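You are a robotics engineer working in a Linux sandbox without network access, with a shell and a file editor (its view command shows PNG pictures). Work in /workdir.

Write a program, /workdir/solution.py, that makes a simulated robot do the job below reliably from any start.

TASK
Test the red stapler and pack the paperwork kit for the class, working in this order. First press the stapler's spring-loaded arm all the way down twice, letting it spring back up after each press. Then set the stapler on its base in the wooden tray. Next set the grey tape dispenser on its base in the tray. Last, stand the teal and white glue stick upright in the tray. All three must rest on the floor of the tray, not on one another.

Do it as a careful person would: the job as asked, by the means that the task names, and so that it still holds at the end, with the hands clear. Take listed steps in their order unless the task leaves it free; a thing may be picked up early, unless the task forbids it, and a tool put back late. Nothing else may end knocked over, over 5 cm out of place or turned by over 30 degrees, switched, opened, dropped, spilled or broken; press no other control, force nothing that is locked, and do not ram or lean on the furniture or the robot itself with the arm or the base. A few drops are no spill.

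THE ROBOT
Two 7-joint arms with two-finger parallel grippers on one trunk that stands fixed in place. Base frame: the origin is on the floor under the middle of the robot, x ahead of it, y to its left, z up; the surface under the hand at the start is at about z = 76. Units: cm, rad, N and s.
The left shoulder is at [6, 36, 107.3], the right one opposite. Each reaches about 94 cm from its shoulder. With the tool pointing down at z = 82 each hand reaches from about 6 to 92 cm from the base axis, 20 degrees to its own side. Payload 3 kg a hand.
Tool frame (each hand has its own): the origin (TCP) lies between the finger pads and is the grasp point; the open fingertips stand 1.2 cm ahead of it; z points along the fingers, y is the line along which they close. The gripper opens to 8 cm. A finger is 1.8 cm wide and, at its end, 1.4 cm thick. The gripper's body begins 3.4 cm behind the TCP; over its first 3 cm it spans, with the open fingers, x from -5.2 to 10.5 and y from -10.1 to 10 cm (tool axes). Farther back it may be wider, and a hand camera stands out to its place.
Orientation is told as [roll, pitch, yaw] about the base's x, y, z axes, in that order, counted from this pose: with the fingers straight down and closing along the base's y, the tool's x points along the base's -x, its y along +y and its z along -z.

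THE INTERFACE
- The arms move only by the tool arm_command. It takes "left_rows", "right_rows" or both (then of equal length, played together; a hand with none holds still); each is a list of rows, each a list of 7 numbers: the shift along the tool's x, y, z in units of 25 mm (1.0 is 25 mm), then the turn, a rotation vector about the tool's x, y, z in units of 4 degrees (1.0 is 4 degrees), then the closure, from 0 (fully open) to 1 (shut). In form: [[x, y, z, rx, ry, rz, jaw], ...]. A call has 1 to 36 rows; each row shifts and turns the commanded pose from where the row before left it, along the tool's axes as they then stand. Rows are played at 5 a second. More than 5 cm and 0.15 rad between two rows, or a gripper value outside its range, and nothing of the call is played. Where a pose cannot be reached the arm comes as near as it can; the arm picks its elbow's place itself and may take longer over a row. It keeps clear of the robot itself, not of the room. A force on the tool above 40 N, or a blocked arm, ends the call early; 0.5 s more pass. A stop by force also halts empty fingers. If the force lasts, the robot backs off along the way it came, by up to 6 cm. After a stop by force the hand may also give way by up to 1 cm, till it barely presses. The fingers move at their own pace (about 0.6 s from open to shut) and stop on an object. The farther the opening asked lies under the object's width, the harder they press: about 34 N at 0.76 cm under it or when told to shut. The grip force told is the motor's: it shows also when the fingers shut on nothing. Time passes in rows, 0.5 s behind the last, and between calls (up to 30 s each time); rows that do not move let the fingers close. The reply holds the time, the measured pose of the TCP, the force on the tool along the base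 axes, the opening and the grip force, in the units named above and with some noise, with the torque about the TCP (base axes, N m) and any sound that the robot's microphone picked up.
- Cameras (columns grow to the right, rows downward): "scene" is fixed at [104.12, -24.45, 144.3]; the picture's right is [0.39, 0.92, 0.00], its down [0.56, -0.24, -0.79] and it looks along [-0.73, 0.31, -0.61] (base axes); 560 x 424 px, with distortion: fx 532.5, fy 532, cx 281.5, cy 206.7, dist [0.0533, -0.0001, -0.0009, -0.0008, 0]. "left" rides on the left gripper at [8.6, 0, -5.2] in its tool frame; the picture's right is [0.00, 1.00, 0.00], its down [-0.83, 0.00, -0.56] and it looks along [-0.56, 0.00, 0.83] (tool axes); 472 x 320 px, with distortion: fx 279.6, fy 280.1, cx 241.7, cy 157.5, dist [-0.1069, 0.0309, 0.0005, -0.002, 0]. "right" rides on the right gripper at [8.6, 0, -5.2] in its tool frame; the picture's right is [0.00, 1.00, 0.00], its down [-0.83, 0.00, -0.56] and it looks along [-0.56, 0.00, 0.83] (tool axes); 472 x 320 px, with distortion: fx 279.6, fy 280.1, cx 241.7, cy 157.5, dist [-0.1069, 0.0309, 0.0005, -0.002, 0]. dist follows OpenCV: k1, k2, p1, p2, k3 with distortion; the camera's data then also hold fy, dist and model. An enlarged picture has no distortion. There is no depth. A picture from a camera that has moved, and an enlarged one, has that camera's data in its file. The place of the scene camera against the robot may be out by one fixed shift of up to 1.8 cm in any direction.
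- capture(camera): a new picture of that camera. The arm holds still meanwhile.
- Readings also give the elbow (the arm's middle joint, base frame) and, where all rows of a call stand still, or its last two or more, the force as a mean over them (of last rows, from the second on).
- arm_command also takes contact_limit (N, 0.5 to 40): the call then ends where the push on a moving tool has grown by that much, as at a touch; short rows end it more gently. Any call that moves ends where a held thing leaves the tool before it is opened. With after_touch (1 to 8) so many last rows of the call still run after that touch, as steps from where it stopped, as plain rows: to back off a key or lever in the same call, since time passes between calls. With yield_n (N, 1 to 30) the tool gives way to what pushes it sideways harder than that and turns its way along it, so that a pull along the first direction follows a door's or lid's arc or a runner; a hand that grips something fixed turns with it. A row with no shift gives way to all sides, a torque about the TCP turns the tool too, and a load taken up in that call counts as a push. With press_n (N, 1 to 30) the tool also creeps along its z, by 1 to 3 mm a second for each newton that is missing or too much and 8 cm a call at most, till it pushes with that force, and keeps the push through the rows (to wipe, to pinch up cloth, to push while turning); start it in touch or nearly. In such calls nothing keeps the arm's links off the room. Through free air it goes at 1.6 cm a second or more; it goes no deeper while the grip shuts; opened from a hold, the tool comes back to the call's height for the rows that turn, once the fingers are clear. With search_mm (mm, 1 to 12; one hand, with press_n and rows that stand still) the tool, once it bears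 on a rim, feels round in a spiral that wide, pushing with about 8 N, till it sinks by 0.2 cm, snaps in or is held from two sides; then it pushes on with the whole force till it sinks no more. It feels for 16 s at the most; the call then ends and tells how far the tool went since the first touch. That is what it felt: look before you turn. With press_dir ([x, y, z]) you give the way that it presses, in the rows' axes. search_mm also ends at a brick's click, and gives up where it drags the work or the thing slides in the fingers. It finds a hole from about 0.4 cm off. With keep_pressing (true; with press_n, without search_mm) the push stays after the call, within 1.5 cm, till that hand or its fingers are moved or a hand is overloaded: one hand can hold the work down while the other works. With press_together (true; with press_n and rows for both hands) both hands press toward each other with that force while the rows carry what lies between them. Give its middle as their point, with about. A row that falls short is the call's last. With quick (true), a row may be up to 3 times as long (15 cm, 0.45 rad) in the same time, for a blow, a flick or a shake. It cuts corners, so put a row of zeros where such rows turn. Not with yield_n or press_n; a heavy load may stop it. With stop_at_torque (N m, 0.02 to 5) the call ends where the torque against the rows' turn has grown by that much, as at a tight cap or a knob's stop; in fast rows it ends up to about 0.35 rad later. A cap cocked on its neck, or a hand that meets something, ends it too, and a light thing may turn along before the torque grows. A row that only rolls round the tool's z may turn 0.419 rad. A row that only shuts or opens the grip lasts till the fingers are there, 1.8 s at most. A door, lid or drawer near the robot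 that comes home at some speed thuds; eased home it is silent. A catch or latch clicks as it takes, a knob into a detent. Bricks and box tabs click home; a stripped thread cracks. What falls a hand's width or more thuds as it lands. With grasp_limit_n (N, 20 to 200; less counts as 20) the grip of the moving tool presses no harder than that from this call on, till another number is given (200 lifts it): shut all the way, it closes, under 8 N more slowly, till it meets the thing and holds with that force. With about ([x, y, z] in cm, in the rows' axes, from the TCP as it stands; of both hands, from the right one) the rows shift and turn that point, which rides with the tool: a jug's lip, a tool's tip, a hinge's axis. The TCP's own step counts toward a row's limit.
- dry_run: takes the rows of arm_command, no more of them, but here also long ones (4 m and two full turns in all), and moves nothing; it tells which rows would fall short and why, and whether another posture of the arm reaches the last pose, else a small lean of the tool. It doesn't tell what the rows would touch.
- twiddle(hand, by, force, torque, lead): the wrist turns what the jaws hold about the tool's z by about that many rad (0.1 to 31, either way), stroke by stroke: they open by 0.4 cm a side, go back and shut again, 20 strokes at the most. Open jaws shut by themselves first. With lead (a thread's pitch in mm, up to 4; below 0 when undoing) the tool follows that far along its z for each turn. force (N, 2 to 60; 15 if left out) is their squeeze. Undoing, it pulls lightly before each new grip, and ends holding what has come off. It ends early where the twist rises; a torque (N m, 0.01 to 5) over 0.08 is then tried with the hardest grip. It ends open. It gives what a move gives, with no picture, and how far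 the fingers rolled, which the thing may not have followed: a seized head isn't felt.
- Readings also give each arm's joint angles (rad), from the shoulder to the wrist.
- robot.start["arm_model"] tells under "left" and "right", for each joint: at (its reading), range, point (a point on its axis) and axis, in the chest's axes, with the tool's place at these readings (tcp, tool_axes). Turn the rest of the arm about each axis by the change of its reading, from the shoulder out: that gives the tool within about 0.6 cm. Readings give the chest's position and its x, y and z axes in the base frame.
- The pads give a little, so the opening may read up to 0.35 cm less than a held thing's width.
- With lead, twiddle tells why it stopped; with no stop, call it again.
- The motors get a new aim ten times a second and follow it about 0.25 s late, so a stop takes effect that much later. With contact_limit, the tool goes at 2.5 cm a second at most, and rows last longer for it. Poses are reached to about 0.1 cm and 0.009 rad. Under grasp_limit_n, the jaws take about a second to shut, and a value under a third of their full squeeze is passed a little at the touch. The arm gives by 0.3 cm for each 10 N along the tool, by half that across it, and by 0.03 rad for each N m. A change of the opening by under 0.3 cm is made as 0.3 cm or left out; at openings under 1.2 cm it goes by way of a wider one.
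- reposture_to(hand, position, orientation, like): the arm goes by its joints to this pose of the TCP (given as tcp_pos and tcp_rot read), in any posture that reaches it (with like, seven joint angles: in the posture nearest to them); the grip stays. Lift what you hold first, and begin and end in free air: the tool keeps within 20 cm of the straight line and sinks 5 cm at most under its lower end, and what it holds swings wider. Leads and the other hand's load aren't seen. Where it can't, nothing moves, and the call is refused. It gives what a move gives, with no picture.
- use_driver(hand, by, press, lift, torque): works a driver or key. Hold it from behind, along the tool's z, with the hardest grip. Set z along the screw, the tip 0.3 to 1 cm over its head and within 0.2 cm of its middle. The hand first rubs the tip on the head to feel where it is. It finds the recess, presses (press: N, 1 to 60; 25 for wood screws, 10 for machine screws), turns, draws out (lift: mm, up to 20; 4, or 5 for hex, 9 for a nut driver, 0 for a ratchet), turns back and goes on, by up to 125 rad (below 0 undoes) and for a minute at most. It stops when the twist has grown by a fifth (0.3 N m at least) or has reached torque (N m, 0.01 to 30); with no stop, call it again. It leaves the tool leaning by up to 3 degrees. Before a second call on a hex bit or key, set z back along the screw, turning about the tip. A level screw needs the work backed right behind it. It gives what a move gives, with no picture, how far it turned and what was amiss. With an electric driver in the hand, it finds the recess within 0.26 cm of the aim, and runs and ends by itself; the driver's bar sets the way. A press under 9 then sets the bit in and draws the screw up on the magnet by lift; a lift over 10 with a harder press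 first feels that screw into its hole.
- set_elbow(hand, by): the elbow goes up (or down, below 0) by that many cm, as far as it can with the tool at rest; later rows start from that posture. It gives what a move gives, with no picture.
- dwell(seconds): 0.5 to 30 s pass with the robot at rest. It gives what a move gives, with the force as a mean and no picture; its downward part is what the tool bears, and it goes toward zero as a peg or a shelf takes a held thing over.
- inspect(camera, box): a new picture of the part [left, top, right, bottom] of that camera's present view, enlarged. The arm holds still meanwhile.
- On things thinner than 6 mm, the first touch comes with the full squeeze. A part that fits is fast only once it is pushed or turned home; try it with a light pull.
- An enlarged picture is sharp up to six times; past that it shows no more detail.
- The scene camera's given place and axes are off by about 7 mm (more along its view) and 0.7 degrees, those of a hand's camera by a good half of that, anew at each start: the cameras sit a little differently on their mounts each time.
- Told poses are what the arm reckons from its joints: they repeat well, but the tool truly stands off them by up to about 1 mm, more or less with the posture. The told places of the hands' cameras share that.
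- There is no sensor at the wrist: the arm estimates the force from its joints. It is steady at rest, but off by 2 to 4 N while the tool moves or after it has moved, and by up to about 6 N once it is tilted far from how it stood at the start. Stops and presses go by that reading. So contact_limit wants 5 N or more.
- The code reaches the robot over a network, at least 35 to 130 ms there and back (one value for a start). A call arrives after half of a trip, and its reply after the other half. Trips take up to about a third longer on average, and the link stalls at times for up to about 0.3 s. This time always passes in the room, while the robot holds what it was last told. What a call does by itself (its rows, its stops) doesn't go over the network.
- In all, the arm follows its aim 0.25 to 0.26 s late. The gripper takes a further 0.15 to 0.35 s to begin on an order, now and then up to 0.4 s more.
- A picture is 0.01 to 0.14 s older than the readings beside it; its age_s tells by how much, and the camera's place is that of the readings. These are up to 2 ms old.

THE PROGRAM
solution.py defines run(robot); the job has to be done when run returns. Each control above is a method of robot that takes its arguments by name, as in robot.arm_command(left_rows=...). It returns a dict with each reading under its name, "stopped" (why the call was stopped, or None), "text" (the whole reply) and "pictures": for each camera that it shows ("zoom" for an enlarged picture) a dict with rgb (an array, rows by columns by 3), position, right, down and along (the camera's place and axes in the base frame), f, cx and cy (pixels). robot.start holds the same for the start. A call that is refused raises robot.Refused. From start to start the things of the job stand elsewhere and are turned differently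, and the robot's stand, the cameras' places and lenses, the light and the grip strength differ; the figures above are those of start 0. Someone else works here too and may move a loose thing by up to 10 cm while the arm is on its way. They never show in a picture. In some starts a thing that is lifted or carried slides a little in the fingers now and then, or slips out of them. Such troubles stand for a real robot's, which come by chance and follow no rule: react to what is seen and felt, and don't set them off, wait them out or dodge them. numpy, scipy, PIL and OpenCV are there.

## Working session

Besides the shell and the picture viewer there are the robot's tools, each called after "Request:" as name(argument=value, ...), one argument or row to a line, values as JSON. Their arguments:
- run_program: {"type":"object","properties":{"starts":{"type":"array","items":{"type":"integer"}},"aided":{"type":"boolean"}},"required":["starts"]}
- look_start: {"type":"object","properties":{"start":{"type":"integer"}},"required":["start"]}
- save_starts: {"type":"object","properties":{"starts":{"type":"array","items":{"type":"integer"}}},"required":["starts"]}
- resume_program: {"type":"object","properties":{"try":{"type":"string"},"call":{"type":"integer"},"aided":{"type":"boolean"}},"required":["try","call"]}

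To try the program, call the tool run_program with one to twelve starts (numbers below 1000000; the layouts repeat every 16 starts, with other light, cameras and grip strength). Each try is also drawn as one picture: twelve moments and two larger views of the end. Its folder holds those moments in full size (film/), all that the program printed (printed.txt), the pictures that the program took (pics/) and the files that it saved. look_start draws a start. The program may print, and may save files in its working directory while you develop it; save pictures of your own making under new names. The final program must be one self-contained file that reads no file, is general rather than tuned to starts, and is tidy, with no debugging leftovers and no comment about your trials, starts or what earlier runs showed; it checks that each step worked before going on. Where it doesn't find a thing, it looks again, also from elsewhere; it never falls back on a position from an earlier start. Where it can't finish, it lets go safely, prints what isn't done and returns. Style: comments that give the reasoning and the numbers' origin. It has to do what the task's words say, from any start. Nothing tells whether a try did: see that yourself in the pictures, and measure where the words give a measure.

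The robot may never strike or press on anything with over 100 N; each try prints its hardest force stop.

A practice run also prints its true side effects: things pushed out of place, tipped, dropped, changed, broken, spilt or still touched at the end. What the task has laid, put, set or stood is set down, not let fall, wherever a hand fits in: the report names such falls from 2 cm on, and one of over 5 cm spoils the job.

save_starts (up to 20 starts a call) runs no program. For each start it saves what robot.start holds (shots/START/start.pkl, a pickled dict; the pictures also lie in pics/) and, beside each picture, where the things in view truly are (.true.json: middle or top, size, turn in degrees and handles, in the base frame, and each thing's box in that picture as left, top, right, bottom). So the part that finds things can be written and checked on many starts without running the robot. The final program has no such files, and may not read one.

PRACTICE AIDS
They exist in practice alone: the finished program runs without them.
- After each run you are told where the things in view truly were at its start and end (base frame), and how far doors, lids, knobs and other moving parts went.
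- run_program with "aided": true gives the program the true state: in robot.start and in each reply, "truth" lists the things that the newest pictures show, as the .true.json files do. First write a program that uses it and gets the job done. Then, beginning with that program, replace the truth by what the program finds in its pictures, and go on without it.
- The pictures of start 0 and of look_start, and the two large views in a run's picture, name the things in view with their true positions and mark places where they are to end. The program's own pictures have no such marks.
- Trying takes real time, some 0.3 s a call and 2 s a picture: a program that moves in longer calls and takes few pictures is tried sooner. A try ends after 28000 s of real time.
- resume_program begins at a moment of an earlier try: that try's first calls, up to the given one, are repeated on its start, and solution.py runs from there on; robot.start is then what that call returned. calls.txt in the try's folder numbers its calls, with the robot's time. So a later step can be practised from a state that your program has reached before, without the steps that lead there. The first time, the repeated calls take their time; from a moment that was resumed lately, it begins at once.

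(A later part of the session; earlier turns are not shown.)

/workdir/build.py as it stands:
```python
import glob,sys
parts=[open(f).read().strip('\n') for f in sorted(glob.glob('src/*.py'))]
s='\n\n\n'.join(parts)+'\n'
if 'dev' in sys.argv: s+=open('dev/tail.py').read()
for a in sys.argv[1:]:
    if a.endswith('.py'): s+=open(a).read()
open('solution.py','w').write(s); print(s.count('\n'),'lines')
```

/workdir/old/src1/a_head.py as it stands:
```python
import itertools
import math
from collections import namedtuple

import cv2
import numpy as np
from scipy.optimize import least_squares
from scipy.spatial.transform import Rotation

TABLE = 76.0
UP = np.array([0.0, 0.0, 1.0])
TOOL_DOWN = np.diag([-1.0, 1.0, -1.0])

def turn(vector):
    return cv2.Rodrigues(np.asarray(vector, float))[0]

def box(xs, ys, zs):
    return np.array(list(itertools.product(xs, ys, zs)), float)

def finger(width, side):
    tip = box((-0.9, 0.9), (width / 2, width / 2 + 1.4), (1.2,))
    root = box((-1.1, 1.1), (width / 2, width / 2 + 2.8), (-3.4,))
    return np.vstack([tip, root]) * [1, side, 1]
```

```bash
cd /workdir && ls && wc -l src/*.py dev/tail.py build.py && cat src/a_head.py src/b_things.py
```

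```text
build.py
dev
old
pics
runs
shots
solution.py
src
start0
summ.py
   76 src/a_head.py
   71 src/b_things.py
  102 src/c_view.py
   86 src/d_mount.py
  148 src/e_find.py
  143 src/f_arms.py
  142 src/g_plan.py
  369 src/h_job.py
   68 dev/tail.py
    7 build.py
 1212 total
"""Test the red stapler, then pack it, the tape dispenser and the glue stick into the wooden tray.

Each thing is found in the hand cameras' pictures by fitting the outline of its coloured part to that
colour's edges. Every step is looked at or felt before the next one begins. A step that went wrong
raises a Setback; the things are then looked for again and the step is planned anew.

Lengths are in cm and angles in rad, in the base frame unless said otherwise.
"""
import copy
import itertools
import math
from collections import namedtuple
from dataclasses import dataclass

import cv2
import numpy as np
from scipy.optimize import least_squares
from scipy.spatial.transform import Rotation

# ---------------------------------------------------------------- geometry

TABLE = 76.0                                # height of the work top, from the robot's description
UP = np.array([0.0, 0.0, 1.0])
Pose = namedtuple("Pose", "p R")


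def turn(vector):
    return cv2.Rodrigues(np.asarray(vector, float))[0]


def wrap(angle):
    return (angle + math.pi) % (2 * math.pi) - math.pi


def apply(pose, points):
    return pose.p + np.asarray(points, float) @ pose.R.T


def compose(a, b):
    return Pose(apply(a, b.p), a.R @ b.R)


def inverse(pose):
    return Pose(-pose.p @ pose.R, pose.R.T)


def standing(x, y, yaw, z=TABLE):
    return Pose(np.array([x, y, z], float), turn([0, 0, yaw]))


def heading(pose):
    return math.atan2(pose.R[1, 0], pose.R[0, 0])


def tilt(pose):
    return math.acos(np.clip(pose.R[2, 2], -1, 1))


def box(xs, ys, zs):
    return np.array(list(itertools.product(xs, ys, zs)), float)


def circle(radius, count=20):
    angles = (np.arange(count) + 0.5) * 2 * math.pi / count
    return radius * np.c_[np.cos(angles), np.sin(angles)]


def extrude(profile, ys):
    return np.array([[x, y, z] for x, z in profile for y in ys])


def finger(opening, side):
    """One finger in the tool frame: 1.8 by 1.4 cm at its end, twice as thick where it joins the body."""
    tip = box((-0.9, 0.9), (opening / 2, opening / 2 + 1.4), (1.2,))
    root = box((-1.1, 1.1), (opening / 2, opening / 2 + 2.8), (-3.4,))
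    return np.vstack([tip, root]) * [1, side, 1]
# ---------------------------------------------------------------- the things
# Their shapes are measured from the things themselves. A thing's frame has its origin in the middle of
# its foot, z up and x along its length.


@dataclass(eq=False)
class Thing:
    name: str
    size: tuple                             # length, width and height of the box that holds it
    colour: str
    coloured: list                          # convex parts that have this colour
    plain: list = ()                        # convex parts that may hide it
    grip: tuple = ()                        # where the TCP takes it
    width: float = 0.0                      # the opening of the fingers that hold it there

    def corners(self):
        length, width, height = self.size
        return box((-length / 2, length / 2), (-width / 2, width / 2), (0, height))


# The stapler's red cover as rounded cross-sections (x, half width, underside, top), nose first. Its
# underside is arched, so it takes two convex parts. It is gripped over its middle, where it balances.
COVER = [[[x, side * across * half, low + up * (high - low)]
          for across, up in ((1, 0), (1, 0.35), (0.85, 0.7), (0.5, 0.93), (0, 1)) for side in (-1, 1)]
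         for x, half, low, high in ((-6.8, 0.55, 4.4, 5.0), (-6.2, 1.55, 4.2, 5.9), (-5.0, 1.8, 4.2, 6.1),
                                    (-2.5, 1.8, 4.1, 6.15), (0.5, 1.8, 3.7, 5.75), (3.5, 1.8, 3.3, 5.2),
                                    (6.2, 1.75, 2.8, 4.6), (7.15, 1.4, 2.9, 3.95))]
STAPLER = Thing("stapler", (15.0, 3.8, 6.0), "red", [np.vstack(COVER[:4]), np.vstack(COVER[3:])],
                grip=(0.0, 0.0, 4.0), width=3.55)
HINGE = np.array([5.9, 0.0, 2.4])           # the arm turns about this point ...
STROKE = math.radians(9)                    # ... by this much, which lays it level,
PRESS_AT, PRESSED_TOP = -4.5, 4.45          # and the cover near the nose then stands this high

# The dispenser is as grey as the cloth, so it is told by its yellow roll and the strip that runs to the
# cutter. Its side walls are gripped near the heavy roll, as low as the gripper's body allows.
WALL = [(-4.0, 0.0), (-4.0, 3.1), (2.8, 4.9), (7.0, 3.3), (7.4, 0.0)]
AXLE = np.array([2.8, 4.0])
DISPENSER = Thing("tape dispenser", (15.0, 5.8, 7.2), "tape",
                  [extrude(AXLE + circle(3.05, 32), (-1.05, 1.05)), extrude([(-6.6, 5.55), (2.3, 7.0)], (-1.05, 1.05))],
                  [extrude(profile, side * np.array(ys)) for side in (-1, 1)
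                   for profile, ys in ((WALL, (1.7, 2.8)), (AXLE + circle(1.4, 12), (1.05, 2.1)))],
                  grip=(1.2, 0.0, 4.15), width=5.8)

# The glue stick is told by its teal cap and gripped 2.4 cm under its top, which leaves 1 cm to the body.
GLUE = Thing("glue stick", (2.4, 2.4, 9.7), "teal",
             [np.array([[x, y, z] for radius, z in ((1.17, 5.85), (1.17, 9.3), (1.0, 9.6)) for x, y in circle(radius)])],
             grip=(0.0, 0.0, 7.3), width=2.4)

TRAY = Thing("tray", (24.0, 17.0, 2.8), "wood",
             [np.array([[*(corner + np.sign(corner) * [x - 1.2, y - 1.2]), z]
                        for x, y, z in ((12.0, 8.55, 2.5), (11.9, 8.4, 0.1)) for corner in circle(1.2, 16)])])
BOARD = 0.6                                 # thickness of the tray's floor and walls
FLOOR = TABLE + BOARD
INSIDE = np.array(TRAY.size[:2]) / 2 - BOARD
KIT = (STAPLER, DISPENSER, GLUE)


def displacement(thing, a, b):
    """How far the thing's farthest point lies between two poses; a glue stick's spin doesn't count."""
    points = np.outer((0, thing.size[2]), UP) if thing is GLUE else thing.corners()
    return np.linalg.norm(apply(a, points) - apply(b, points), axis=1).max()


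def within_walls(points, tray, slack):
    return (abs(apply(inverse(tray), points)[..., :2]) < INSIDE + slack).all()


def pressed_down(pose):
    """The pose in which the stapler's cover would show with the arm all the way down."""
    swing = turn([0, -STROKE, 0])
    return compose(pose, Pose(HINGE - swing @ HINGE, swing))
```

```bash
cd /workdir && cat src/c_view.py src/d_mount.py src/e_find.py
```

```text
# ---------------------------------------------------------------- pictures
# Colours are told in the plane (log R/G, log G/B), where shade and exposure drop out. For each: its hue
# and the half width of its hue range (degrees), and how far from grey it counts in full.
COLOURS = {"red": (3, 14, 0.75), "tape": (82, 16, 0.3), "wood": (50, 15, 0.42), "teal": (182, 16, 0.6)}


class View:
    """A hand camera's picture, freed of its lens distortion, with the place it was taken from."""

    def __init__(self, picture, hand, tool, opening):
        self.hand, self.tool, self.opening = hand, tool, opening
        rgb = np.ascontiguousarray(picture["rgb"])
        lens = np.array([[picture["f"], 0, picture["cx"]],
                         [0, picture.get("fy", picture["f"]), picture["cy"]], [0, 0, 1]])
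        margin = 16                         # straightening pushes the corners out by about this many pixels
        self.lens = lens + [[0, 0, margin], [0, 0, margin], [0, 0, 0]]
        self.size = (rgb.shape[1] + 2 * margin, rgb.shape[0] + 2 * margin)
        distortion = np.array(picture.get("dist", [0.0] * 5), float)
        u, v = cv2.initUndistortRectifyMap(lens, distortion, None, self.lens, self.size, cv2.CV_32FC1)
        self.rgb = cv2.remap(rgb, u, v, cv2.INTER_LINEAR, borderMode=cv2.BORDER_REPLICATE).astype(np.float32)
        self.inside = ((u >= 0) & (u <= rgb.shape[1] - 1) & (v >= 0) & (v <= rgb.shape[0] - 1)).astype(np.uint8)
        axes = np.array([picture[key] for key in ("right", "down", "along")], float).T
        self.told = Pose(np.array(picture["position"], float), Rotation.from_matrix(axes).as_matrix())
        self.maps = {}
        self.remount(np.zeros(6))

    def camera(self, mount):
        """Where the camera is if it sits off its told place by `mount`: a shift and a turn in its own axes."""
        return compose(self.told, Pose(mount[:3], turn(mount[3:])))

    def remount(self, mount):
        self.position, self.axes = self.camera(mount)
        self.valid = self.inside.copy()
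        # With the mount still unknown, the fingers may show some 20 pixels off their place.
        for side in (-1, 1):
            self.hide(apply(self.tool, finger(self.opening, side)), 8 if mount.any() else 25)

    def hide(self, points, margin):
        corners = cv2.convexHull(np.clip(self.project(points), -5000, 5000).astype(np.float32)).astype(np.int32)
        cv2.fillPoly(self.valid, [corners], 0)
        cv2.polylines(self.valid, [corners], True, 0, 2 * margin)

    def without(self, solids):
        """The same view with what these solids cover left out."""
        view = copy.copy(self)
        view.valid = self.valid.copy()
        for points in solids:
            if ((points - self.position) @ self.axes[:, 2]).max() > 0:
                view.hide(points, 3)
        return view

    def colour(self, name):
        """For each pixel, from 0 to 1, how much it has that colour."""
        if not self.maps:
            smooth = cv2.GaussianBlur(self.rgb, (0, 0), 0.8)
            level = np.log(smooth + 8)      # the 8 keeps the grain of black pixels from looking colourful
            chroma = level[..., :2] - level[..., 1:]
            # The cloth is grey, so the densest cluster near neutral is the cast of light and camera.
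            usable = (smooth.max(2) < 245) & (smooth.min(2) > 25) & (self.valid > 0)
            samples, cast = chroma[usable][::9], np.zeros(2)
            for radius in (0.2, 0.14, 0.1, 0.08):
                near = samples[np.linalg.norm(samples - cast, axis=1) < radius]
                if len(near) > 100:
                    cast = np.median(near, axis=0)
            a, b = np.moveaxis(chroma - cast, 2, 0)
            # Sunlight and glints wash colours out, so less is asked of pixels near white.
            washed = np.interp(smooth.min(2), (70, 190), (1.0, 0.25))
            for key, (hue, spread, full) in COLOURS.items():
                c, s = math.cos(math.radians(hue)), math.sin(math.radians(hue))
                tint, off = np.maximum(a * c + b * s, 0), abs(b * c - a * s)
                gate = 0.5 + (tint * math.tan(math.radians(spread)) + 0.01 - off) / (0.14 * tint + 0.01)
                amount = 1.4 * tint / (full * washed) - 0.4
                self.maps[key] = (np.clip(gate, 0, 1) * np.clip(amount, 0, 1)).astype(np.float32)
        return self.maps[name]

    def project(self, points, camera=None):
        position, axes = camera or (self.position, self.axes)
        q = (points - position) @ axes
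        return q[..., :2] / np.maximum(q[..., 2:], 0.3) * np.diag(self.lens)[:2] + self.lens[:2, 2]

    def on_table(self, pixels, camera):
        rays = np.c_[pixels, np.ones(len(pixels))] @ np.linalg.inv(self.lens).T @ camera.R.T
        return camera.p + rays * ((TABLE - camera.p[2]) / rays[:, 2:])

    def from_above(self, image, z, corner, shape, cell):
        """The image laid on the level plane z (columns along x from `corner`, rows along y), and what is seen."""
        plane = np.array([[cell, 0, corner[0]], [0, cell, corner[1]], [0, 0, z]]) - np.outer(self.position, UP)
        warp = self.lens @ self.axes.T @ plane
        flags = cv2.INTER_LINEAR | cv2.WARP_INVERSE_MAP
        seen = cv2.warpPerspective(self.valid.astype(np.float32), warp, shape, flags=flags) > 0.99
        seen &= warp[2, 0] * np.arange(shape[0]) + warp[2, 1] * np.arange(shape[1])[:, None] + warp[2, 2] > 1
        return cv2.warpPerspective(image, warp, shape, flags=flags), seen


def sample(image, pixels):
    pixels = pixels.astype(np.float32)
    return cv2.remap(image, pixels[..., 0], pixels[..., 1], cv2.INTER_LINEAR)


def vertex(before, peak, after):
    """Where the parabola through three samples has its top, in samples from the middle one."""
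    return np.clip(0.5 * (after - before) / np.maximum(2 * peak - before - after, 1e-9), -0.5, 0.5)
# ---------------------------------------------------------------- the cameras' mounts
# The told place of a hand camera is off by some 4 mm and 0.4 degrees, too much for a dispenser that has
# 1.1 cm of room between the fingers. The error follows from two facts: a spot on the table is the same
# spot in every view, and the fingers are where the tool is.

PAD_CORNER = np.array([0.9, 0.97, -0.43])   # where a dark pad meets its white finger, from the pad's middle


def table_matches(views):
    """Patches of the table top that two views both show, as (view, pixels, other view, its pixels)."""
    corner, cell, shape = np.array([35.0, -55.0]), 0.15, (470, 730)
    half, reach = 10, 14                    # in cells: a patch is 3 cm wide and is sought 2 cm around
    far = half + reach
    flat = []
    for view in views:
        grey, seen = view.from_above(np.log(view.rgb.mean(2) + 12), TABLE, corner, shape, cell)
        detail = cv2.GaussianBlur(grey, (0, 0), 1.0) - cv2.GaussianBlur(grey, (0, 0), 4.0)
        seen = cv2.erode(seen.astype(np.uint8), np.ones((2 * half + 9,) * 2, np.uint8), borderValue=0)
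        seen[:far] = seen[-far:] = seen[:, :far] = seen[:, -far:] = 0
        flat.append((detail, seen))
    matches = []
    for i, j in itertools.combinations(range(len(views)), 2):
        (a, seen_a), (b, seen_b) = flat[i], flat[j]
        spots = cv2.goodFeaturesToTrack(a, 150, 0.001, 9, mask=seen_a & seen_b, blockSize=9)
        pairs = []
        for x, y in ([] if spots is None else spots.reshape(-1, 2).astype(int)):
            score = cv2.matchTemplate(b[y - far:y + far + 1, x - far:x + far + 1],
                                      a[y - half:y + half + 1, x - half:x + half + 1], cv2.TM_CCOEFF_NORMED)
            _, best, _, (u, v) = cv2.minMaxLoc(score)
            if best > 0.7 and 0 < u < 2 * reach and 0 < v < 2 * reach:
                du, dv = vertex(*score[v, u - 1:u + 2]), vertex(*score[v - 1:v + 2, u])
                pairs.append([[x, y], [x + u - reach + du, y + v - reach + dv]])
        if pairs:
            points = np.dstack([corner + cell * np.array(pairs), np.full((len(pairs), 2), TABLE)])
            matches.append((views[i], views[i].project(points[:, 0]), views[j], views[j].project(points[:, 1])))
    return matches


def pad_corners(views):
    """Where one hand's camera shows the corner of each pad, as (view, point, pixel)."""
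    view, cell = views[0], 0.03
    # The fingers stand still in the picture, so the mean of the views blurs only what is behind them.
    level = np.mean([np.log(each.rgb.mean(2) + 8) for each in views], axis=0).astype(np.float32)
    # The pattern is a step from dark to bright along the two edges that meet there: one upright, one slanted.
    out, down = np.meshgrid(*[np.arange(-50, 51) * cell] * 2)
    slant = (down + out) / math.sqrt(2)
    pattern = (np.sign(out) * (abs(out) < 0.2) * (down < -0.1) * (down > -1.35)
               + np.sign(slant.round(6)) * (abs(slant) < 0.2) * (down - out > 0.15) * (down - out < 1.5))
    out, down = np.meshgrid(*[np.arange(-90, 91) * cell] * 2)
    found = []
    for side in (-1, 1):
        corner = (PAD_CORNER + [0, view.opening / 2, 0]) * [1, side, 1]
        pixels = view.project(apply(view.tool, corner + np.dstack([0 * out, side * out, -down])))
        face = sample(level, np.clip(pixels, 0, np.array(view.size) - 1))
        score = cv2.matchTemplate(face, (pattern - pattern.mean()).astype(np.float32), cv2.TM_CCORR)
        _, best, _, (u, v) = cv2.minMaxLoc(score / (pattern > 0).sum())
        if best > 0.4:                      # white against black gives about 1
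            found.append((view, apply(view.tool, corner), pixels[v + 50, u + 50]))
    return found


def calibrate(views):
    """The mount of each hand's camera, from views of the table taken with the fingers open."""
    own = {hand: [view for view in views if view.hand == hand] for hand in ("left", "right")}
    matches, corners = table_matches(views), pad_corners(own["left"]) + pad_corners(own["right"])
    spread = np.tile([0.3] * 3 + [0.006] * 3, 2)        # the stated errors, for each axis

    def mounts(x):
        return dict(zip(own, (x * spread).reshape(2, 6)))

    def gaps(x):
        mount = mounts(x)
        table = [a.on_table(in_a, a.camera(mount[a.hand])) - b.on_table(in_b, b.camera(mount[b.hand]))
                 for a, in_a, b, in_b in matches]
        pads = [(view.project(point, view.camera(mount[view.hand])) - pixel) * 0.03     # cm per pixel there
                for view, point, pixel in corners]
        return np.vstack([gap[:, :2] for gap in table] + pads + [np.zeros((0, 2))])

    x = np.zeros(12)
    noise = np.full((len(gaps(x)), 1), 0.3)
    noise[len(noise) - len(corners):] = 0.025
    # The shrinking scale weeds out patches that lie above or below the table, and shadows that have moved.
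    for scale in (1.0, 0.6, 0.4, 0.25, 0.15, 0.1, 0.1, 0.1):
        weight = 1 / (1 + (gaps(x) ** 2).sum(1, keepdims=True) / scale ** 2) / noise
        x = least_squares(lambda y: np.r_[(gaps(y) * weight).ravel(), y], x, max_nfev=3).x
    return mounts(x)
# ---------------------------------------------------------------- finding the things

# For points on a thing's outline: the way each must move to go outward in the picture, how far off the
# colour's edge is, how sharp that edge is, how much colour lies beyond, the size of a pixel there, and
# the share of the whole outline that the point stands for.
Edges = namedtuple("Edges", "points pull gap strength spill pixel share")
Sighting = namedtuple("Sighting", "score shown pose")

# The ways in which a fit may move a thing, as rows of shift and turn, each as large as is to be expected.
FREE = np.diag([2.0, 2.0, 1.5, 0.25, 0.25, 0.3])
SLIDING = FREE[[0, 1, 5]]


def hull(view, points):
    """The corners of a convex part's outline in a view, as 3-D points in order."""
    return points[cv2.convexHull(view.project(points).astype(np.float32), returnPoints=False).ravel()]


def silhouette(view, thing, pose):
    """The pixels in which the thing's colour should show: its parts painted from far to near."""
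    mask = np.zeros(view.valid.shape, np.uint8)
    parts = [(apply(pose, part), 1) for part in thing.coloured] + [(apply(pose, part), 0) for part in thing.plain]
    for points, value in sorted(parts, key=lambda part: -np.linalg.norm(part[0].mean(0) - view.position)):
        corners = np.clip(view.project(hull(view, points)), -5000, 5000)
        cv2.fillConvexPoly(mask, (corners * 16).round().astype(np.int32), value, cv2.LINE_8, 4)
    return mask


def outline(view, thing, pose):
    """Points at most 4 mm apart round the coloured parts, and the outward normal of each in the picture."""
    points, normals = [], []
    for part in thing.coloured:
        corners = hull(view, apply(pose, part))
        sides = np.roll(corners, -1, 0) - corners
        pixels = view.project(corners)
        steps = np.roll(pixels, -1, 0) - pixels
        lengths = np.linalg.norm(sides, axis=1) + 1e-9
        ends = np.cumsum(lengths)
        at = np.arange(0, ends[-1], min(0.4, ends[-1] / 80))
        k = np.searchsorted(ends, at)
        points.append(corners[k] + sides[k] * (1 - (ends[k] - at) / lengths[k])[:, None])
        normals.append(np.c_[steps[k, 1], -steps[k, 0]] / (np.linalg.norm(steps[k], axis=1, keepdims=True) + 1e-9))
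    return np.vstack(points), np.vstack(normals)


def view_edges(view, thing, pose, reach):
    """Seeks the colour's edge within `reach` cm to either side of each visible point of the outline."""
    points, normals = outline(view, thing, pose)
    at = view.project(points)
    across = at[:, None] + normals[:, None] * np.array([[-2.0], [2.0]])
    inner, outer = sample(silhouette(view, thing, pose), across).T
    covered = (inner == outer) & (sample(view.inside, across).min(1) > 0)       # by another of its parts

    pixel = np.maximum((points - view.position) @ view.axes[:, 2], 1.0) / view.lens[0, 0]
    step = np.maximum(reach / pixel / 8, 0.6)
    line = at[:, None] + (normals * step[:, None])[:, None] * np.arange(-12, 13)[:, None]
    value, valid = sample(view.colour(thing.colour), line), sample(view.valid, line)
    windows = np.lib.stride_tricks.sliding_window_view
    usable = windows(valid, 7, axis=1).min(2)
    drop = windows(value, 7, axis=1) @ np.array([0.2, 0.4, 0.4, 0.0, -0.4, -0.4, -0.2]) * usable
    k = 1 + np.argmax(drop[:, 1:-1] * (1 - 0.4 * np.linspace(-1, 1, 17) ** 2), axis=1)    # near edges first
    before, peak, after = (drop[np.arange(len(k)), k + shift] for shift in (-1, 0, 1))

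    slant = ((at - view.lens[:2, 2]) / view.lens[0, 0] * normals).sum(1)
    found = Edges(points, np.c_[normals, -slant] @ view.axes.T, (k - 9 + vertex(before, peak, after)) * step * pixel,
                  np.clip((peak - 0.15) / 0.4, 0, 1), (value * valid)[:, -6:].mean(1), pixel,
                  np.full(len(k), 1 / max((~covered).sum(), 1)))
    return Edges(*(column[(inner > outer) & (usable[:, 9] > 0)] for column in found))


def edges(views, thing, pose, reach):
    return Edges(*map(np.concatenate, zip(*(view_edges(view, thing, pose, reach) for view in views))))


def judge(views, thing, pose):
    """How well the views bear the pose out (1 is perfect), and how many whole outlines' worth they show."""
    found = edges(views, thing, pose, 0.8)
    if len(found.gap) < 8:
        return Sighting(0.0, 0.0, pose)
    value = found.strength * np.exp(-0.5 * (found.gap / np.hypot(0.2, 1.8 * found.pixel)) ** 2)
    if thing is not TRAY:                   # the room's floor has the tray's colour and may show right behind it
        value -= found.spill
    weight = 1 / np.maximum(found.pixel, 0.05)
    # The short ends must count as much as the long sides, or a thing shifted lengthwise would pass.
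    side = np.round((np.arctan2(found.pull[:, 1], found.pull[:, 0]) - heading(pose)) / (math.pi / 2)) % 4
    sides = [np.average(value[side == k], weights=weight[side == k]) for k in range(4) if (side == k).sum() >= 4]
    inside = np.concatenate([view.colour(thing.colour)[(silhouette(view, thing, pose) & view.valid) > 0]
                             for view in views])
    filled = min(1.0, (inside > 0.3).sum() / max(0.8 * len(inside), 1))         # a fifth may be lost to glints
    return Sighting(filled * min(np.average(value, weights=weight), np.mean(sides or [0.0])), found.share.sum(), pose)


def fit(views, thing, pose, freedom=SLIDING):
    """Moves the pose till the thing's outline lies on its colour's edges in all the views."""
    moved = np.zeros(len(freedom))
    for reach in (1.5, 1.5, 0.8, 0.8, 0.4, 0.4):
        found = edges(views, thing, pose, reach)
        rows = np.c_[found.pull, np.cross(found.points - pose.p, found.pull)] @ freedom.T
        noise = np.hypot(0.1, 1.5 * found.pixel)        # 1 mm in the shapes, 1.5 pixels in the pictures
        x = np.zeros(len(freedom))
        for soften in (3.0, 1.5, 1.0):
            miss = (found.gap - rows @ x) / (np.maximum(noise, reach / 4) * soften)
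            weight = found.strength / (3 * noise * (1 + miss ** 2)) ** 2        # neighbours err together: 3
            x = np.linalg.solve(rows.T @ (rows * weight[:, None]) + np.eye(len(x)),
                                rows.T @ (found.gap * weight) - moved)
        moved += x
        pose = Pose(pose.p + x @ freedom[:, :3], turn(x @ freedom[:, 3:]) @ pose.R)
    return judge(views, thing, pose)


def guesses(views, thing, rest):
    """Rough poses for a thing that rests like `rest`: where a patch of its colour has its size, from above."""
    points = apply(rest, np.vstack(thing.coloured))
    low, high = points.min(0), points.max(0)
    middle, (length, width, _) = (low + high) / 2, high - low
    corner, cell, shape = np.array([30.0, -75.0]), 0.5, (150, 300)              # all that the hands can reach
    layers = [view.from_above(view.colour(thing.colour), high[2] - 1.2, corner, shape, cell) for view in views]
    heat = sum(layer * seen for layer, seen in layers) / (sum(seen for _, seen in layers) + 0.3)
    radius = math.ceil((math.hypot(length, width) / 2 + 2) / cell)
    x, y = np.meshgrid(*[np.arange(-radius, radius + 1) * cell] * 2)
    is_round = abs(length - width) < 0.5
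    yaws = np.radians([0] if is_round else range(0, 180, 10))
    scores = []
    for yaw in yaws:
        out = np.maximum(abs(x * math.cos(yaw) + y * math.sin(yaw)) - length / 2,
                         abs(y * math.cos(yaw) - x * math.sin(yaw)) - width / 2)
        patch, band = out <= 0, (out > 0.5) & (out < 2)
        scores.append(cv2.filter2D(heat, -1, patch / patch.sum() - band / band.sum(), borderType=cv2.BORDER_CONSTANT))
    best, which = np.max(scores, axis=0), np.argmax(scores, axis=0)
    for _ in range(4):
        _, score, _, (u, v) = cv2.minMaxLoc(best)
        if score < 0.1:
            return
        cv2.circle(best, (u, v), round(4 / cell), 0, -1)
        for flip in (0,) if is_round or thing is TRAY else (0, math.pi):
            place = standing(*(corner + cell * np.array([u, v])), yaws[which[v, u]] + flip, 0.0)
            yield compose(place, Pose(rest.p - middle * [1, 1, 0], rest.R))


def locate(views, thing, tray):
    """The best sighting of a thing anywhere in the views: on the table, in the tray, or askew on an edge."""
    sightings = []
    for pose in guesses(views, thing, standing(0, 0, 0)):
        if thing is not TRAY and tray is not None and within_walls(pose.p, tray, 0.0):
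            pose = Pose(pose.p + BOARD * UP, pose.R)
        sightings.append(fit(views, thing, pose))
    # A lookalike at the rim of one picture must not beat a thing that several pictures show.
    return max(sightings, key=lambda each: each.score * min(each.shown, 1.5), default=Sighting(0.0, 0.0, None))
```

```bash
cd /workdir && cat src/f_arms.py src/g_plan.py
```

```text
# ---------------------------------------------------------------- the arms
# An aim is [x, y, z, yaw, pitch] of the TCP. The fingers always close along a level line; a pitch below
# zero leans them forward. The yaw is not wrapped, so that a straight way between two aims never winds
# the wrist through its stop.

SIDES = {"left": 1, "right": -1}
TOOL_DOWN = np.diag([-1.0, 1.0, -1.0])      # the tool's axes with the fingers straight down
CAMERA, CAMERA_LOOKS = np.array([8.6, 0.0, -5.2]), np.array([-0.56, 0.0, 0.83])     # in the tool frame
OPEN = 8.0
TOUCH = 7.0                                 # N; the force reading wanders by up to 4 N while the arm moves


class Setback(Exception):
    """A step did not go as planned."""


def shoulder(hand):
    return np.array([6.0, 36.0 * SIDES[hand], 107.3])


def easy_yaw(hand, point):
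    """The yaw in the middle of the wrist's range: 45 degrees inward of the arm's own bearing."""
    x, y = point[:2] - shoulder(hand)[:2]
    return math.atan2(y, x) - SIDES[hand] * math.pi / 4


def tool_pose(aim):
    return Pose(aim[:3], turn([0, 0, aim[3]]) @ turn([0, aim[4], 0]) @ TOOL_DOWN)


def aim_for(hand, pose):
    """The aim that comes nearest to a pose of the tool."""
    yaw, easy = math.atan2(-pose.R[0, 1], pose.R[1, 1]), easy_yaw(hand, pose.p)
    fingers = pose.R[:, 2] @ turn([0, 0, yaw])
    return np.r_[pose.p, easy + wrap(yaw - easy), math.atan2(-fingers[0], -fingers[2])]


def raised(aim, height):
    return aim + np.r_[height * UP, 0, 0]


def backed(aim, back, aside=0.0):
    """The aim drawn back along the fingers, and shifted toward the camera's side."""
    return np.r_[apply(tool_pose(aim), [aside, 0, -back]), aim[3:]]


def effort(hand, aim):
    """Near 0 for an easy aim; grows toward the limits of the arm, and is endless beyond them."""
    # From the arm model: the wrist lies 20.7 cm behind the TCP and 8.8 cm toward the arm, it gets 71.9 cm
    # from the shoulder, and the last joint turns 2.87 rad either way.
    pose = tool_pose(aim)
    to_shoulder = (shoulder(hand) - pose.p) @ pose.R + [0, 0, 20.7]
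    reach = math.hypot(math.hypot(*to_shoulder[:2]) - 8.8, to_shoulder[2])
    twist = abs(aim[3] - easy_yaw(hand, aim))
    if reach > 70.5 or twist > 2.6:
        return math.inf
    across = max(0.0, -SIDES[hand] * aim[1]) / 40
    return (reach / 70.5) ** 2 + (reach / 70.5) ** 20 + (twist / 2.6) ** 4 + 2 * aim[4] ** 2 + across


class Arms:
    """Moves the hands by absolute aims, works the fingers and takes the pictures."""

    def __init__(self, robot):
        self.robot, self.readings = robot, dict(robot.start)
        self.closure = dict.fromkeys(SIDES, 0.0)
        self.mounts = dict.fromkeys(SIDES, np.zeros(6))

    def call(self, control, **arguments):
        try:
            reply = getattr(self.robot, control)(**arguments)
        except self.robot.Refused as refusal:
            raise Setback(f"{control} was refused: {refusal}") from refusal
        self.readings.update({key: reply[key] for key in self.readings.keys() & reply.keys()})
        return reply

    def pose(self, hand):
        turned = Rotation.from_euler("xyz", self.readings[hand + "_tcp_rot"]).as_matrix()
        return Pose(np.array(self.readings[hand + "_tcp_pos"], float), turned @ TOOL_DOWN)

    def aim(self, hand):
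        return aim_for(hand, self.pose(hand))

    def opening(self, hand):
        return self.readings[hand + "_width"]

    def still(self, hand, count=1):
        return [[0.0] * 6 + [self.closure[hand]]] * count

    def rows(self, hand, aims, step, swing):
        """Rows of at most `step` cm and `swing` rad that lead straight through the aims."""
        rows, pose, here = [], self.pose(hand), self.aim(hand)
        for there in aims:
            way = there - here
            count = max(1, math.ceil(max(np.linalg.norm(way[:3]) / step, np.linalg.norm(way[3:]) / swing)))
            for aim in np.linspace(here, there, count + 1)[1:]:
                change, pose = compose(inverse(pose), tool_pose(aim)), tool_pose(aim)
                rotation = Rotation.from_matrix(change.R).as_rotvec(degrees=True)
                rows.append(np.r_[change.p / 2.5, rotation / 4, self.closure[hand]].tolist())
            here = there
        return rows

    def play(self, rows, **options):
        """Plays each hand's rows, in calls of 36, and tells why they were stopped, if they were."""
        count = max(map(len, rows.values()))
        rows = {hand + "_rows": own + self.still(hand, count - len(own)) for hand, own in rows.items()}
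        for first in range(0, count, 36):
            reply = self.call("arm_command", **{key: own[first:first + 36] for key, own in rows.items()}, **options)
            if reply["stopped"]:
                return reply["stopped"]
        return None

    def move(self, hand, aim, step=3.5, swing=0.12):
        """Goes through free air. A second go takes out what a load or an earlier push left over."""
        for _ in range(2):
            stopped = self.play({hand: self.rows(hand, [aim], step, swing)})
            if stopped:
                raise Setback(stopped)
            miss = abs(self.aim(hand) - aim)
            if miss[:3].max() < 0.35 and miss[3:].max() < 0.03:
                return
        if miss[:3].max() > 1.0 or miss[3:].max() > 0.1:
            raise Setback(f"the {hand} hand fell short")

    def feel(self, hand, aim, step):
        """Goes slowly toward the aim and tells whether it touched something on the way."""
        stopped = self.play({hand: self.rows(hand, [aim], step, 0.05)}, contact_limit=TOUCH)
        if stopped and "left the tool" in stopped:
            raise Setback(stopped)
        return bool(stopped)

    def can_reach(self, hand, aims):
        reply = self.call("dry_run", **{hand + "_rows": self.rows(hand, aims, 20.0, 0.6)[:36]})
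        return not reply.get(f"{hand} hand would fall short")

    def set_fingers(self, hand, opening):
        self.closure[hand] = float(np.clip(1 - opening / OPEN, 0, 1))
        self.play({hand: self.still(hand)})

    def look(self, hand):
        view = View(self.call("capture", camera=hand)["pictures"][hand], hand, self.pose(hand), self.opening(hand))
        view.remount(self.mounts[hand])
        return view
# ---------------------------------------------------------------- planning
# There are several ways to do each step: either hand, the camera toward either end, several places in
# the tray. The hand is 20 cm wide and reaches lower than the glue stick's top, so they are ranked by
# the room they leave as well as by the arm's effort.

BODY = box((-5.2, 10.5), (-10.1, 10.1), (-3.4, -12.0))      # the gripper's body in the tool frame
RELEASE = 1.1                               # the fingers open this much wider to let go
WALL_GAP = 1.2                              # room left to the tray's walls, four times the error of 3 mm
Route = namedtuple("Route", "cost way goal slot")


def solids(thing, pose):
    """The boxes that a thing fills, each as (corners, axes)."""
    parts = [thing.corners()]
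    if thing is TRAY:
        (x, y), heights = INSIDE, (0, TRAY.size[2])
        parts = [part * [side, side, 1] for side in (-1, 1) for part in (
            box((x, x + BOARD), (-y, y), heights), box((-x - BOARD, x + BOARD), (y, y + BOARD), heights))]
    return [(apply(pose, part), pose.R) for part in parts]


def hand_solids(aim, opening):
    pose = tool_pose(aim)
    return [(apply(pose, part), pose.R) for part in (BODY, finger(opening, -1), finger(opening, 1))]


def clearance(these, those):
    """The least gap between two sets of solids, measured along their own axes; below 0 they overlap."""
    least = math.inf
    for (a, a_axes), (b, b_axes) in itertools.product(these, those):
        axes = np.hstack([a_axes, b_axes])
        a, b = a @ axes, b @ axes
        least = min(least, np.maximum(a.min(0) - b.max(0), b.min(0) - a.max(0)).max())
    return least


def obstacles(poses, *but):
    return [solid for thing, pose in poses.items() if thing not in but for solid in solids(thing, pose)]


def crowding(these, poses, but):
    """The cost of the gaps to the other things: none from 1.5 cm on, more than any effort under 3 mm."""
    gaps = np.array([clearance(these, solids(thing, pose)) for thing, pose in poses.items() if thing is not but])
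    return (np.maximum(1.5 - gaps, 0) + 20 * np.maximum(0.3 - gaps, 0)).sum()


def aims_at(thing, pose, point):
    """All (hand, aim) with the TCP at this point of the thing and the fingers closing across it."""
    if thing is GLUE:
        # It is round, so any yaw will do, and the hand may lean to reach a far one.
        turns = [turn([0, 0, yaw]) @ turn([0, pitch, 0])
                 for yaw in np.radians(range(0, 360, 30)) for pitch in (0, -0.25, 0.25, -0.5, 0.5)]
    else:
        turns = [pose.R, pose.R @ turn([0, 0, math.pi])]
    return [(hand, aim_for(hand, Pose(apply(pose, point), R @ TOOL_DOWN))) for hand in SIDES for R in turns]


def ranked(choices, poses, thing, opening):
    """(cost, hand, aim) for the choices within reach, best first."""
    costs = [(effort(hand, aim), hand, aim) for hand, aim in choices]
    return sorted(((cost + crowding(hand_solids(aim, opening), poses, thing), hand, aim)
                   for cost, hand, aim in costs if cost < math.inf), key=lambda choice: choice[0])


def slots(thing, poses):
    """Free places in the tray, as (cost, pose).

    The stapler and the dispenser go into two corners at one end, along the long walls. That leaves 3.6 cm
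    between them for a finger, and a strip of 6.5 cm at the other end for the glue stick.
    """
    tray, around = poses[TRAY], obstacles(poses, thing)
    if thing is GLUE:
        spots = itertools.product((-8.3, -4.0, 0.0, 4.0, 8.3), (-4.0, -2.0, 0.0, 2.0, 4.0))
    else:
        x, y = INSIDE - WALL_GAP - np.array(thing.size[:2]) / 2
        spots = itertools.product((-x, x), (-y, y))
    packed = [apply(inverse(tray), poses[other].p) for other in KIT[:KIT.index(thing)]]
    free = []
    for x, y in spots:
        slot = compose(tray, standing(x, y, 0.0, BOARD))
        gap = clearance(solids(thing, slot), around)
        if gap > 0.5:
            staggered = thing is DISPENSER and x * packed[0][0] < 0
            free.append((5.0 * staggered + (max(0.0, 2.5 - gap) if thing is GLUE else 0.0), slot))
    return sorted(free, key=lambda each: each[0])[:4]


def way_to(start, goal, thing, hold, poses):
    """Aims from above `start` to above `goal`, as low as may be, so that what slips doesn't fall far."""
    # The glue stick can slide 2 cm down its long cap and still be held, so it gets more room over the rim.
    foot = TABLE + TRAY.size[2] + (2.5 if thing is GLUE else 1.6)
    count = 3 + int(np.linalg.norm(goal[:2] - start[:2]) / 2.5 + abs(goal[3] - start[3]) / 0.2)
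    way, around = np.linspace(start, goal, count), obstacles(poses, thing, TRAY)
    for aim in way:
        aim[2] += foot - apply(compose(tool_pose(aim), hold), thing.corners())[:, 2].min()
        while (clearance(solids(thing, compose(tool_pose(aim), hold)), around) < 1.5
               or clearance(hand_solids(aim, thing.width), around) < 0.8):
            aim[2] += 1.0
    heights = np.pad(way[:, 2], 1, "edge")
    way[:, 2] = np.max([heights[:-2], heights[1:-1], heights[2:]], axis=0)      # climb early, come down late
    return way


def routes(hand, start, thing, hold, poses, places):
    """The ways to take a thing, held at `hold` in the tool frame, from the aim `start` to one of the places."""
    goals = []
    for (cost, slot), spin in itertools.product(places, np.radians(range(0, 360, 30 if thing is GLUE else 180))):
        goal = aim_for(hand, compose(compose(slot, standing(0, 0, spin, 0.0)), inverse(hold)))
        cost += effort(hand, goal) + 0.2 * abs(goal[3] - start[3]) + 0.01 * np.linalg.norm(goal[:2] - start[:2])
        if cost < math.inf:
            goals.append((cost + crowding(hand_solids(goal, thing.width + RELEASE), poses, thing), goal))
    for cost, goal in sorted(goals, key=lambda each: each[0])[:4]:
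        way = way_to(start, goal, thing, hold, poses)
        cost += 0.15 * (way[:, 2].max() - goal[2]) + max(effort(hand, aim) for aim in way)
        if cost < math.inf:
            yield Route(cost, way, goal, compose(tool_pose(goal), hold))


def transfers(thing, poses, places):
    """(cost, hand, grasp, route) for the ways to take a thing to one of the places, best first."""
    found = []
    for cost, hand, grasp in ranked(aims_at(thing, poses[thing], thing.grip), poses, thing, OPEN)[:6]:
        hold = compose(inverse(tool_pose(grasp)), poses[thing])
        found += [(cost + route.cost, hand, grasp, route) for route in routes(hand, grasp, thing, hold, poses, places)]
    return sorted(found, key=lambda each: each[0])


def places_for(thing, poses):
    """The thing's slots. The stapler's choice settles the other two, so their cost counts toward it."""
    places = slots(thing, poses)
    if thing is not STAPLER:
        return places
    weighed = []
    for cost, slot in places:
        later = {**poses, STAPLER: slot}
        for other in (DISPENSER, GLUE):
            ways = transfers(other, later, slots(other, later)[:2])
            cost += ways[0][0] if ways else 50.0
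            if ways:
                later[other] = ways[0][3].slot
        weighed.append((cost, slot))
    return weighed
```

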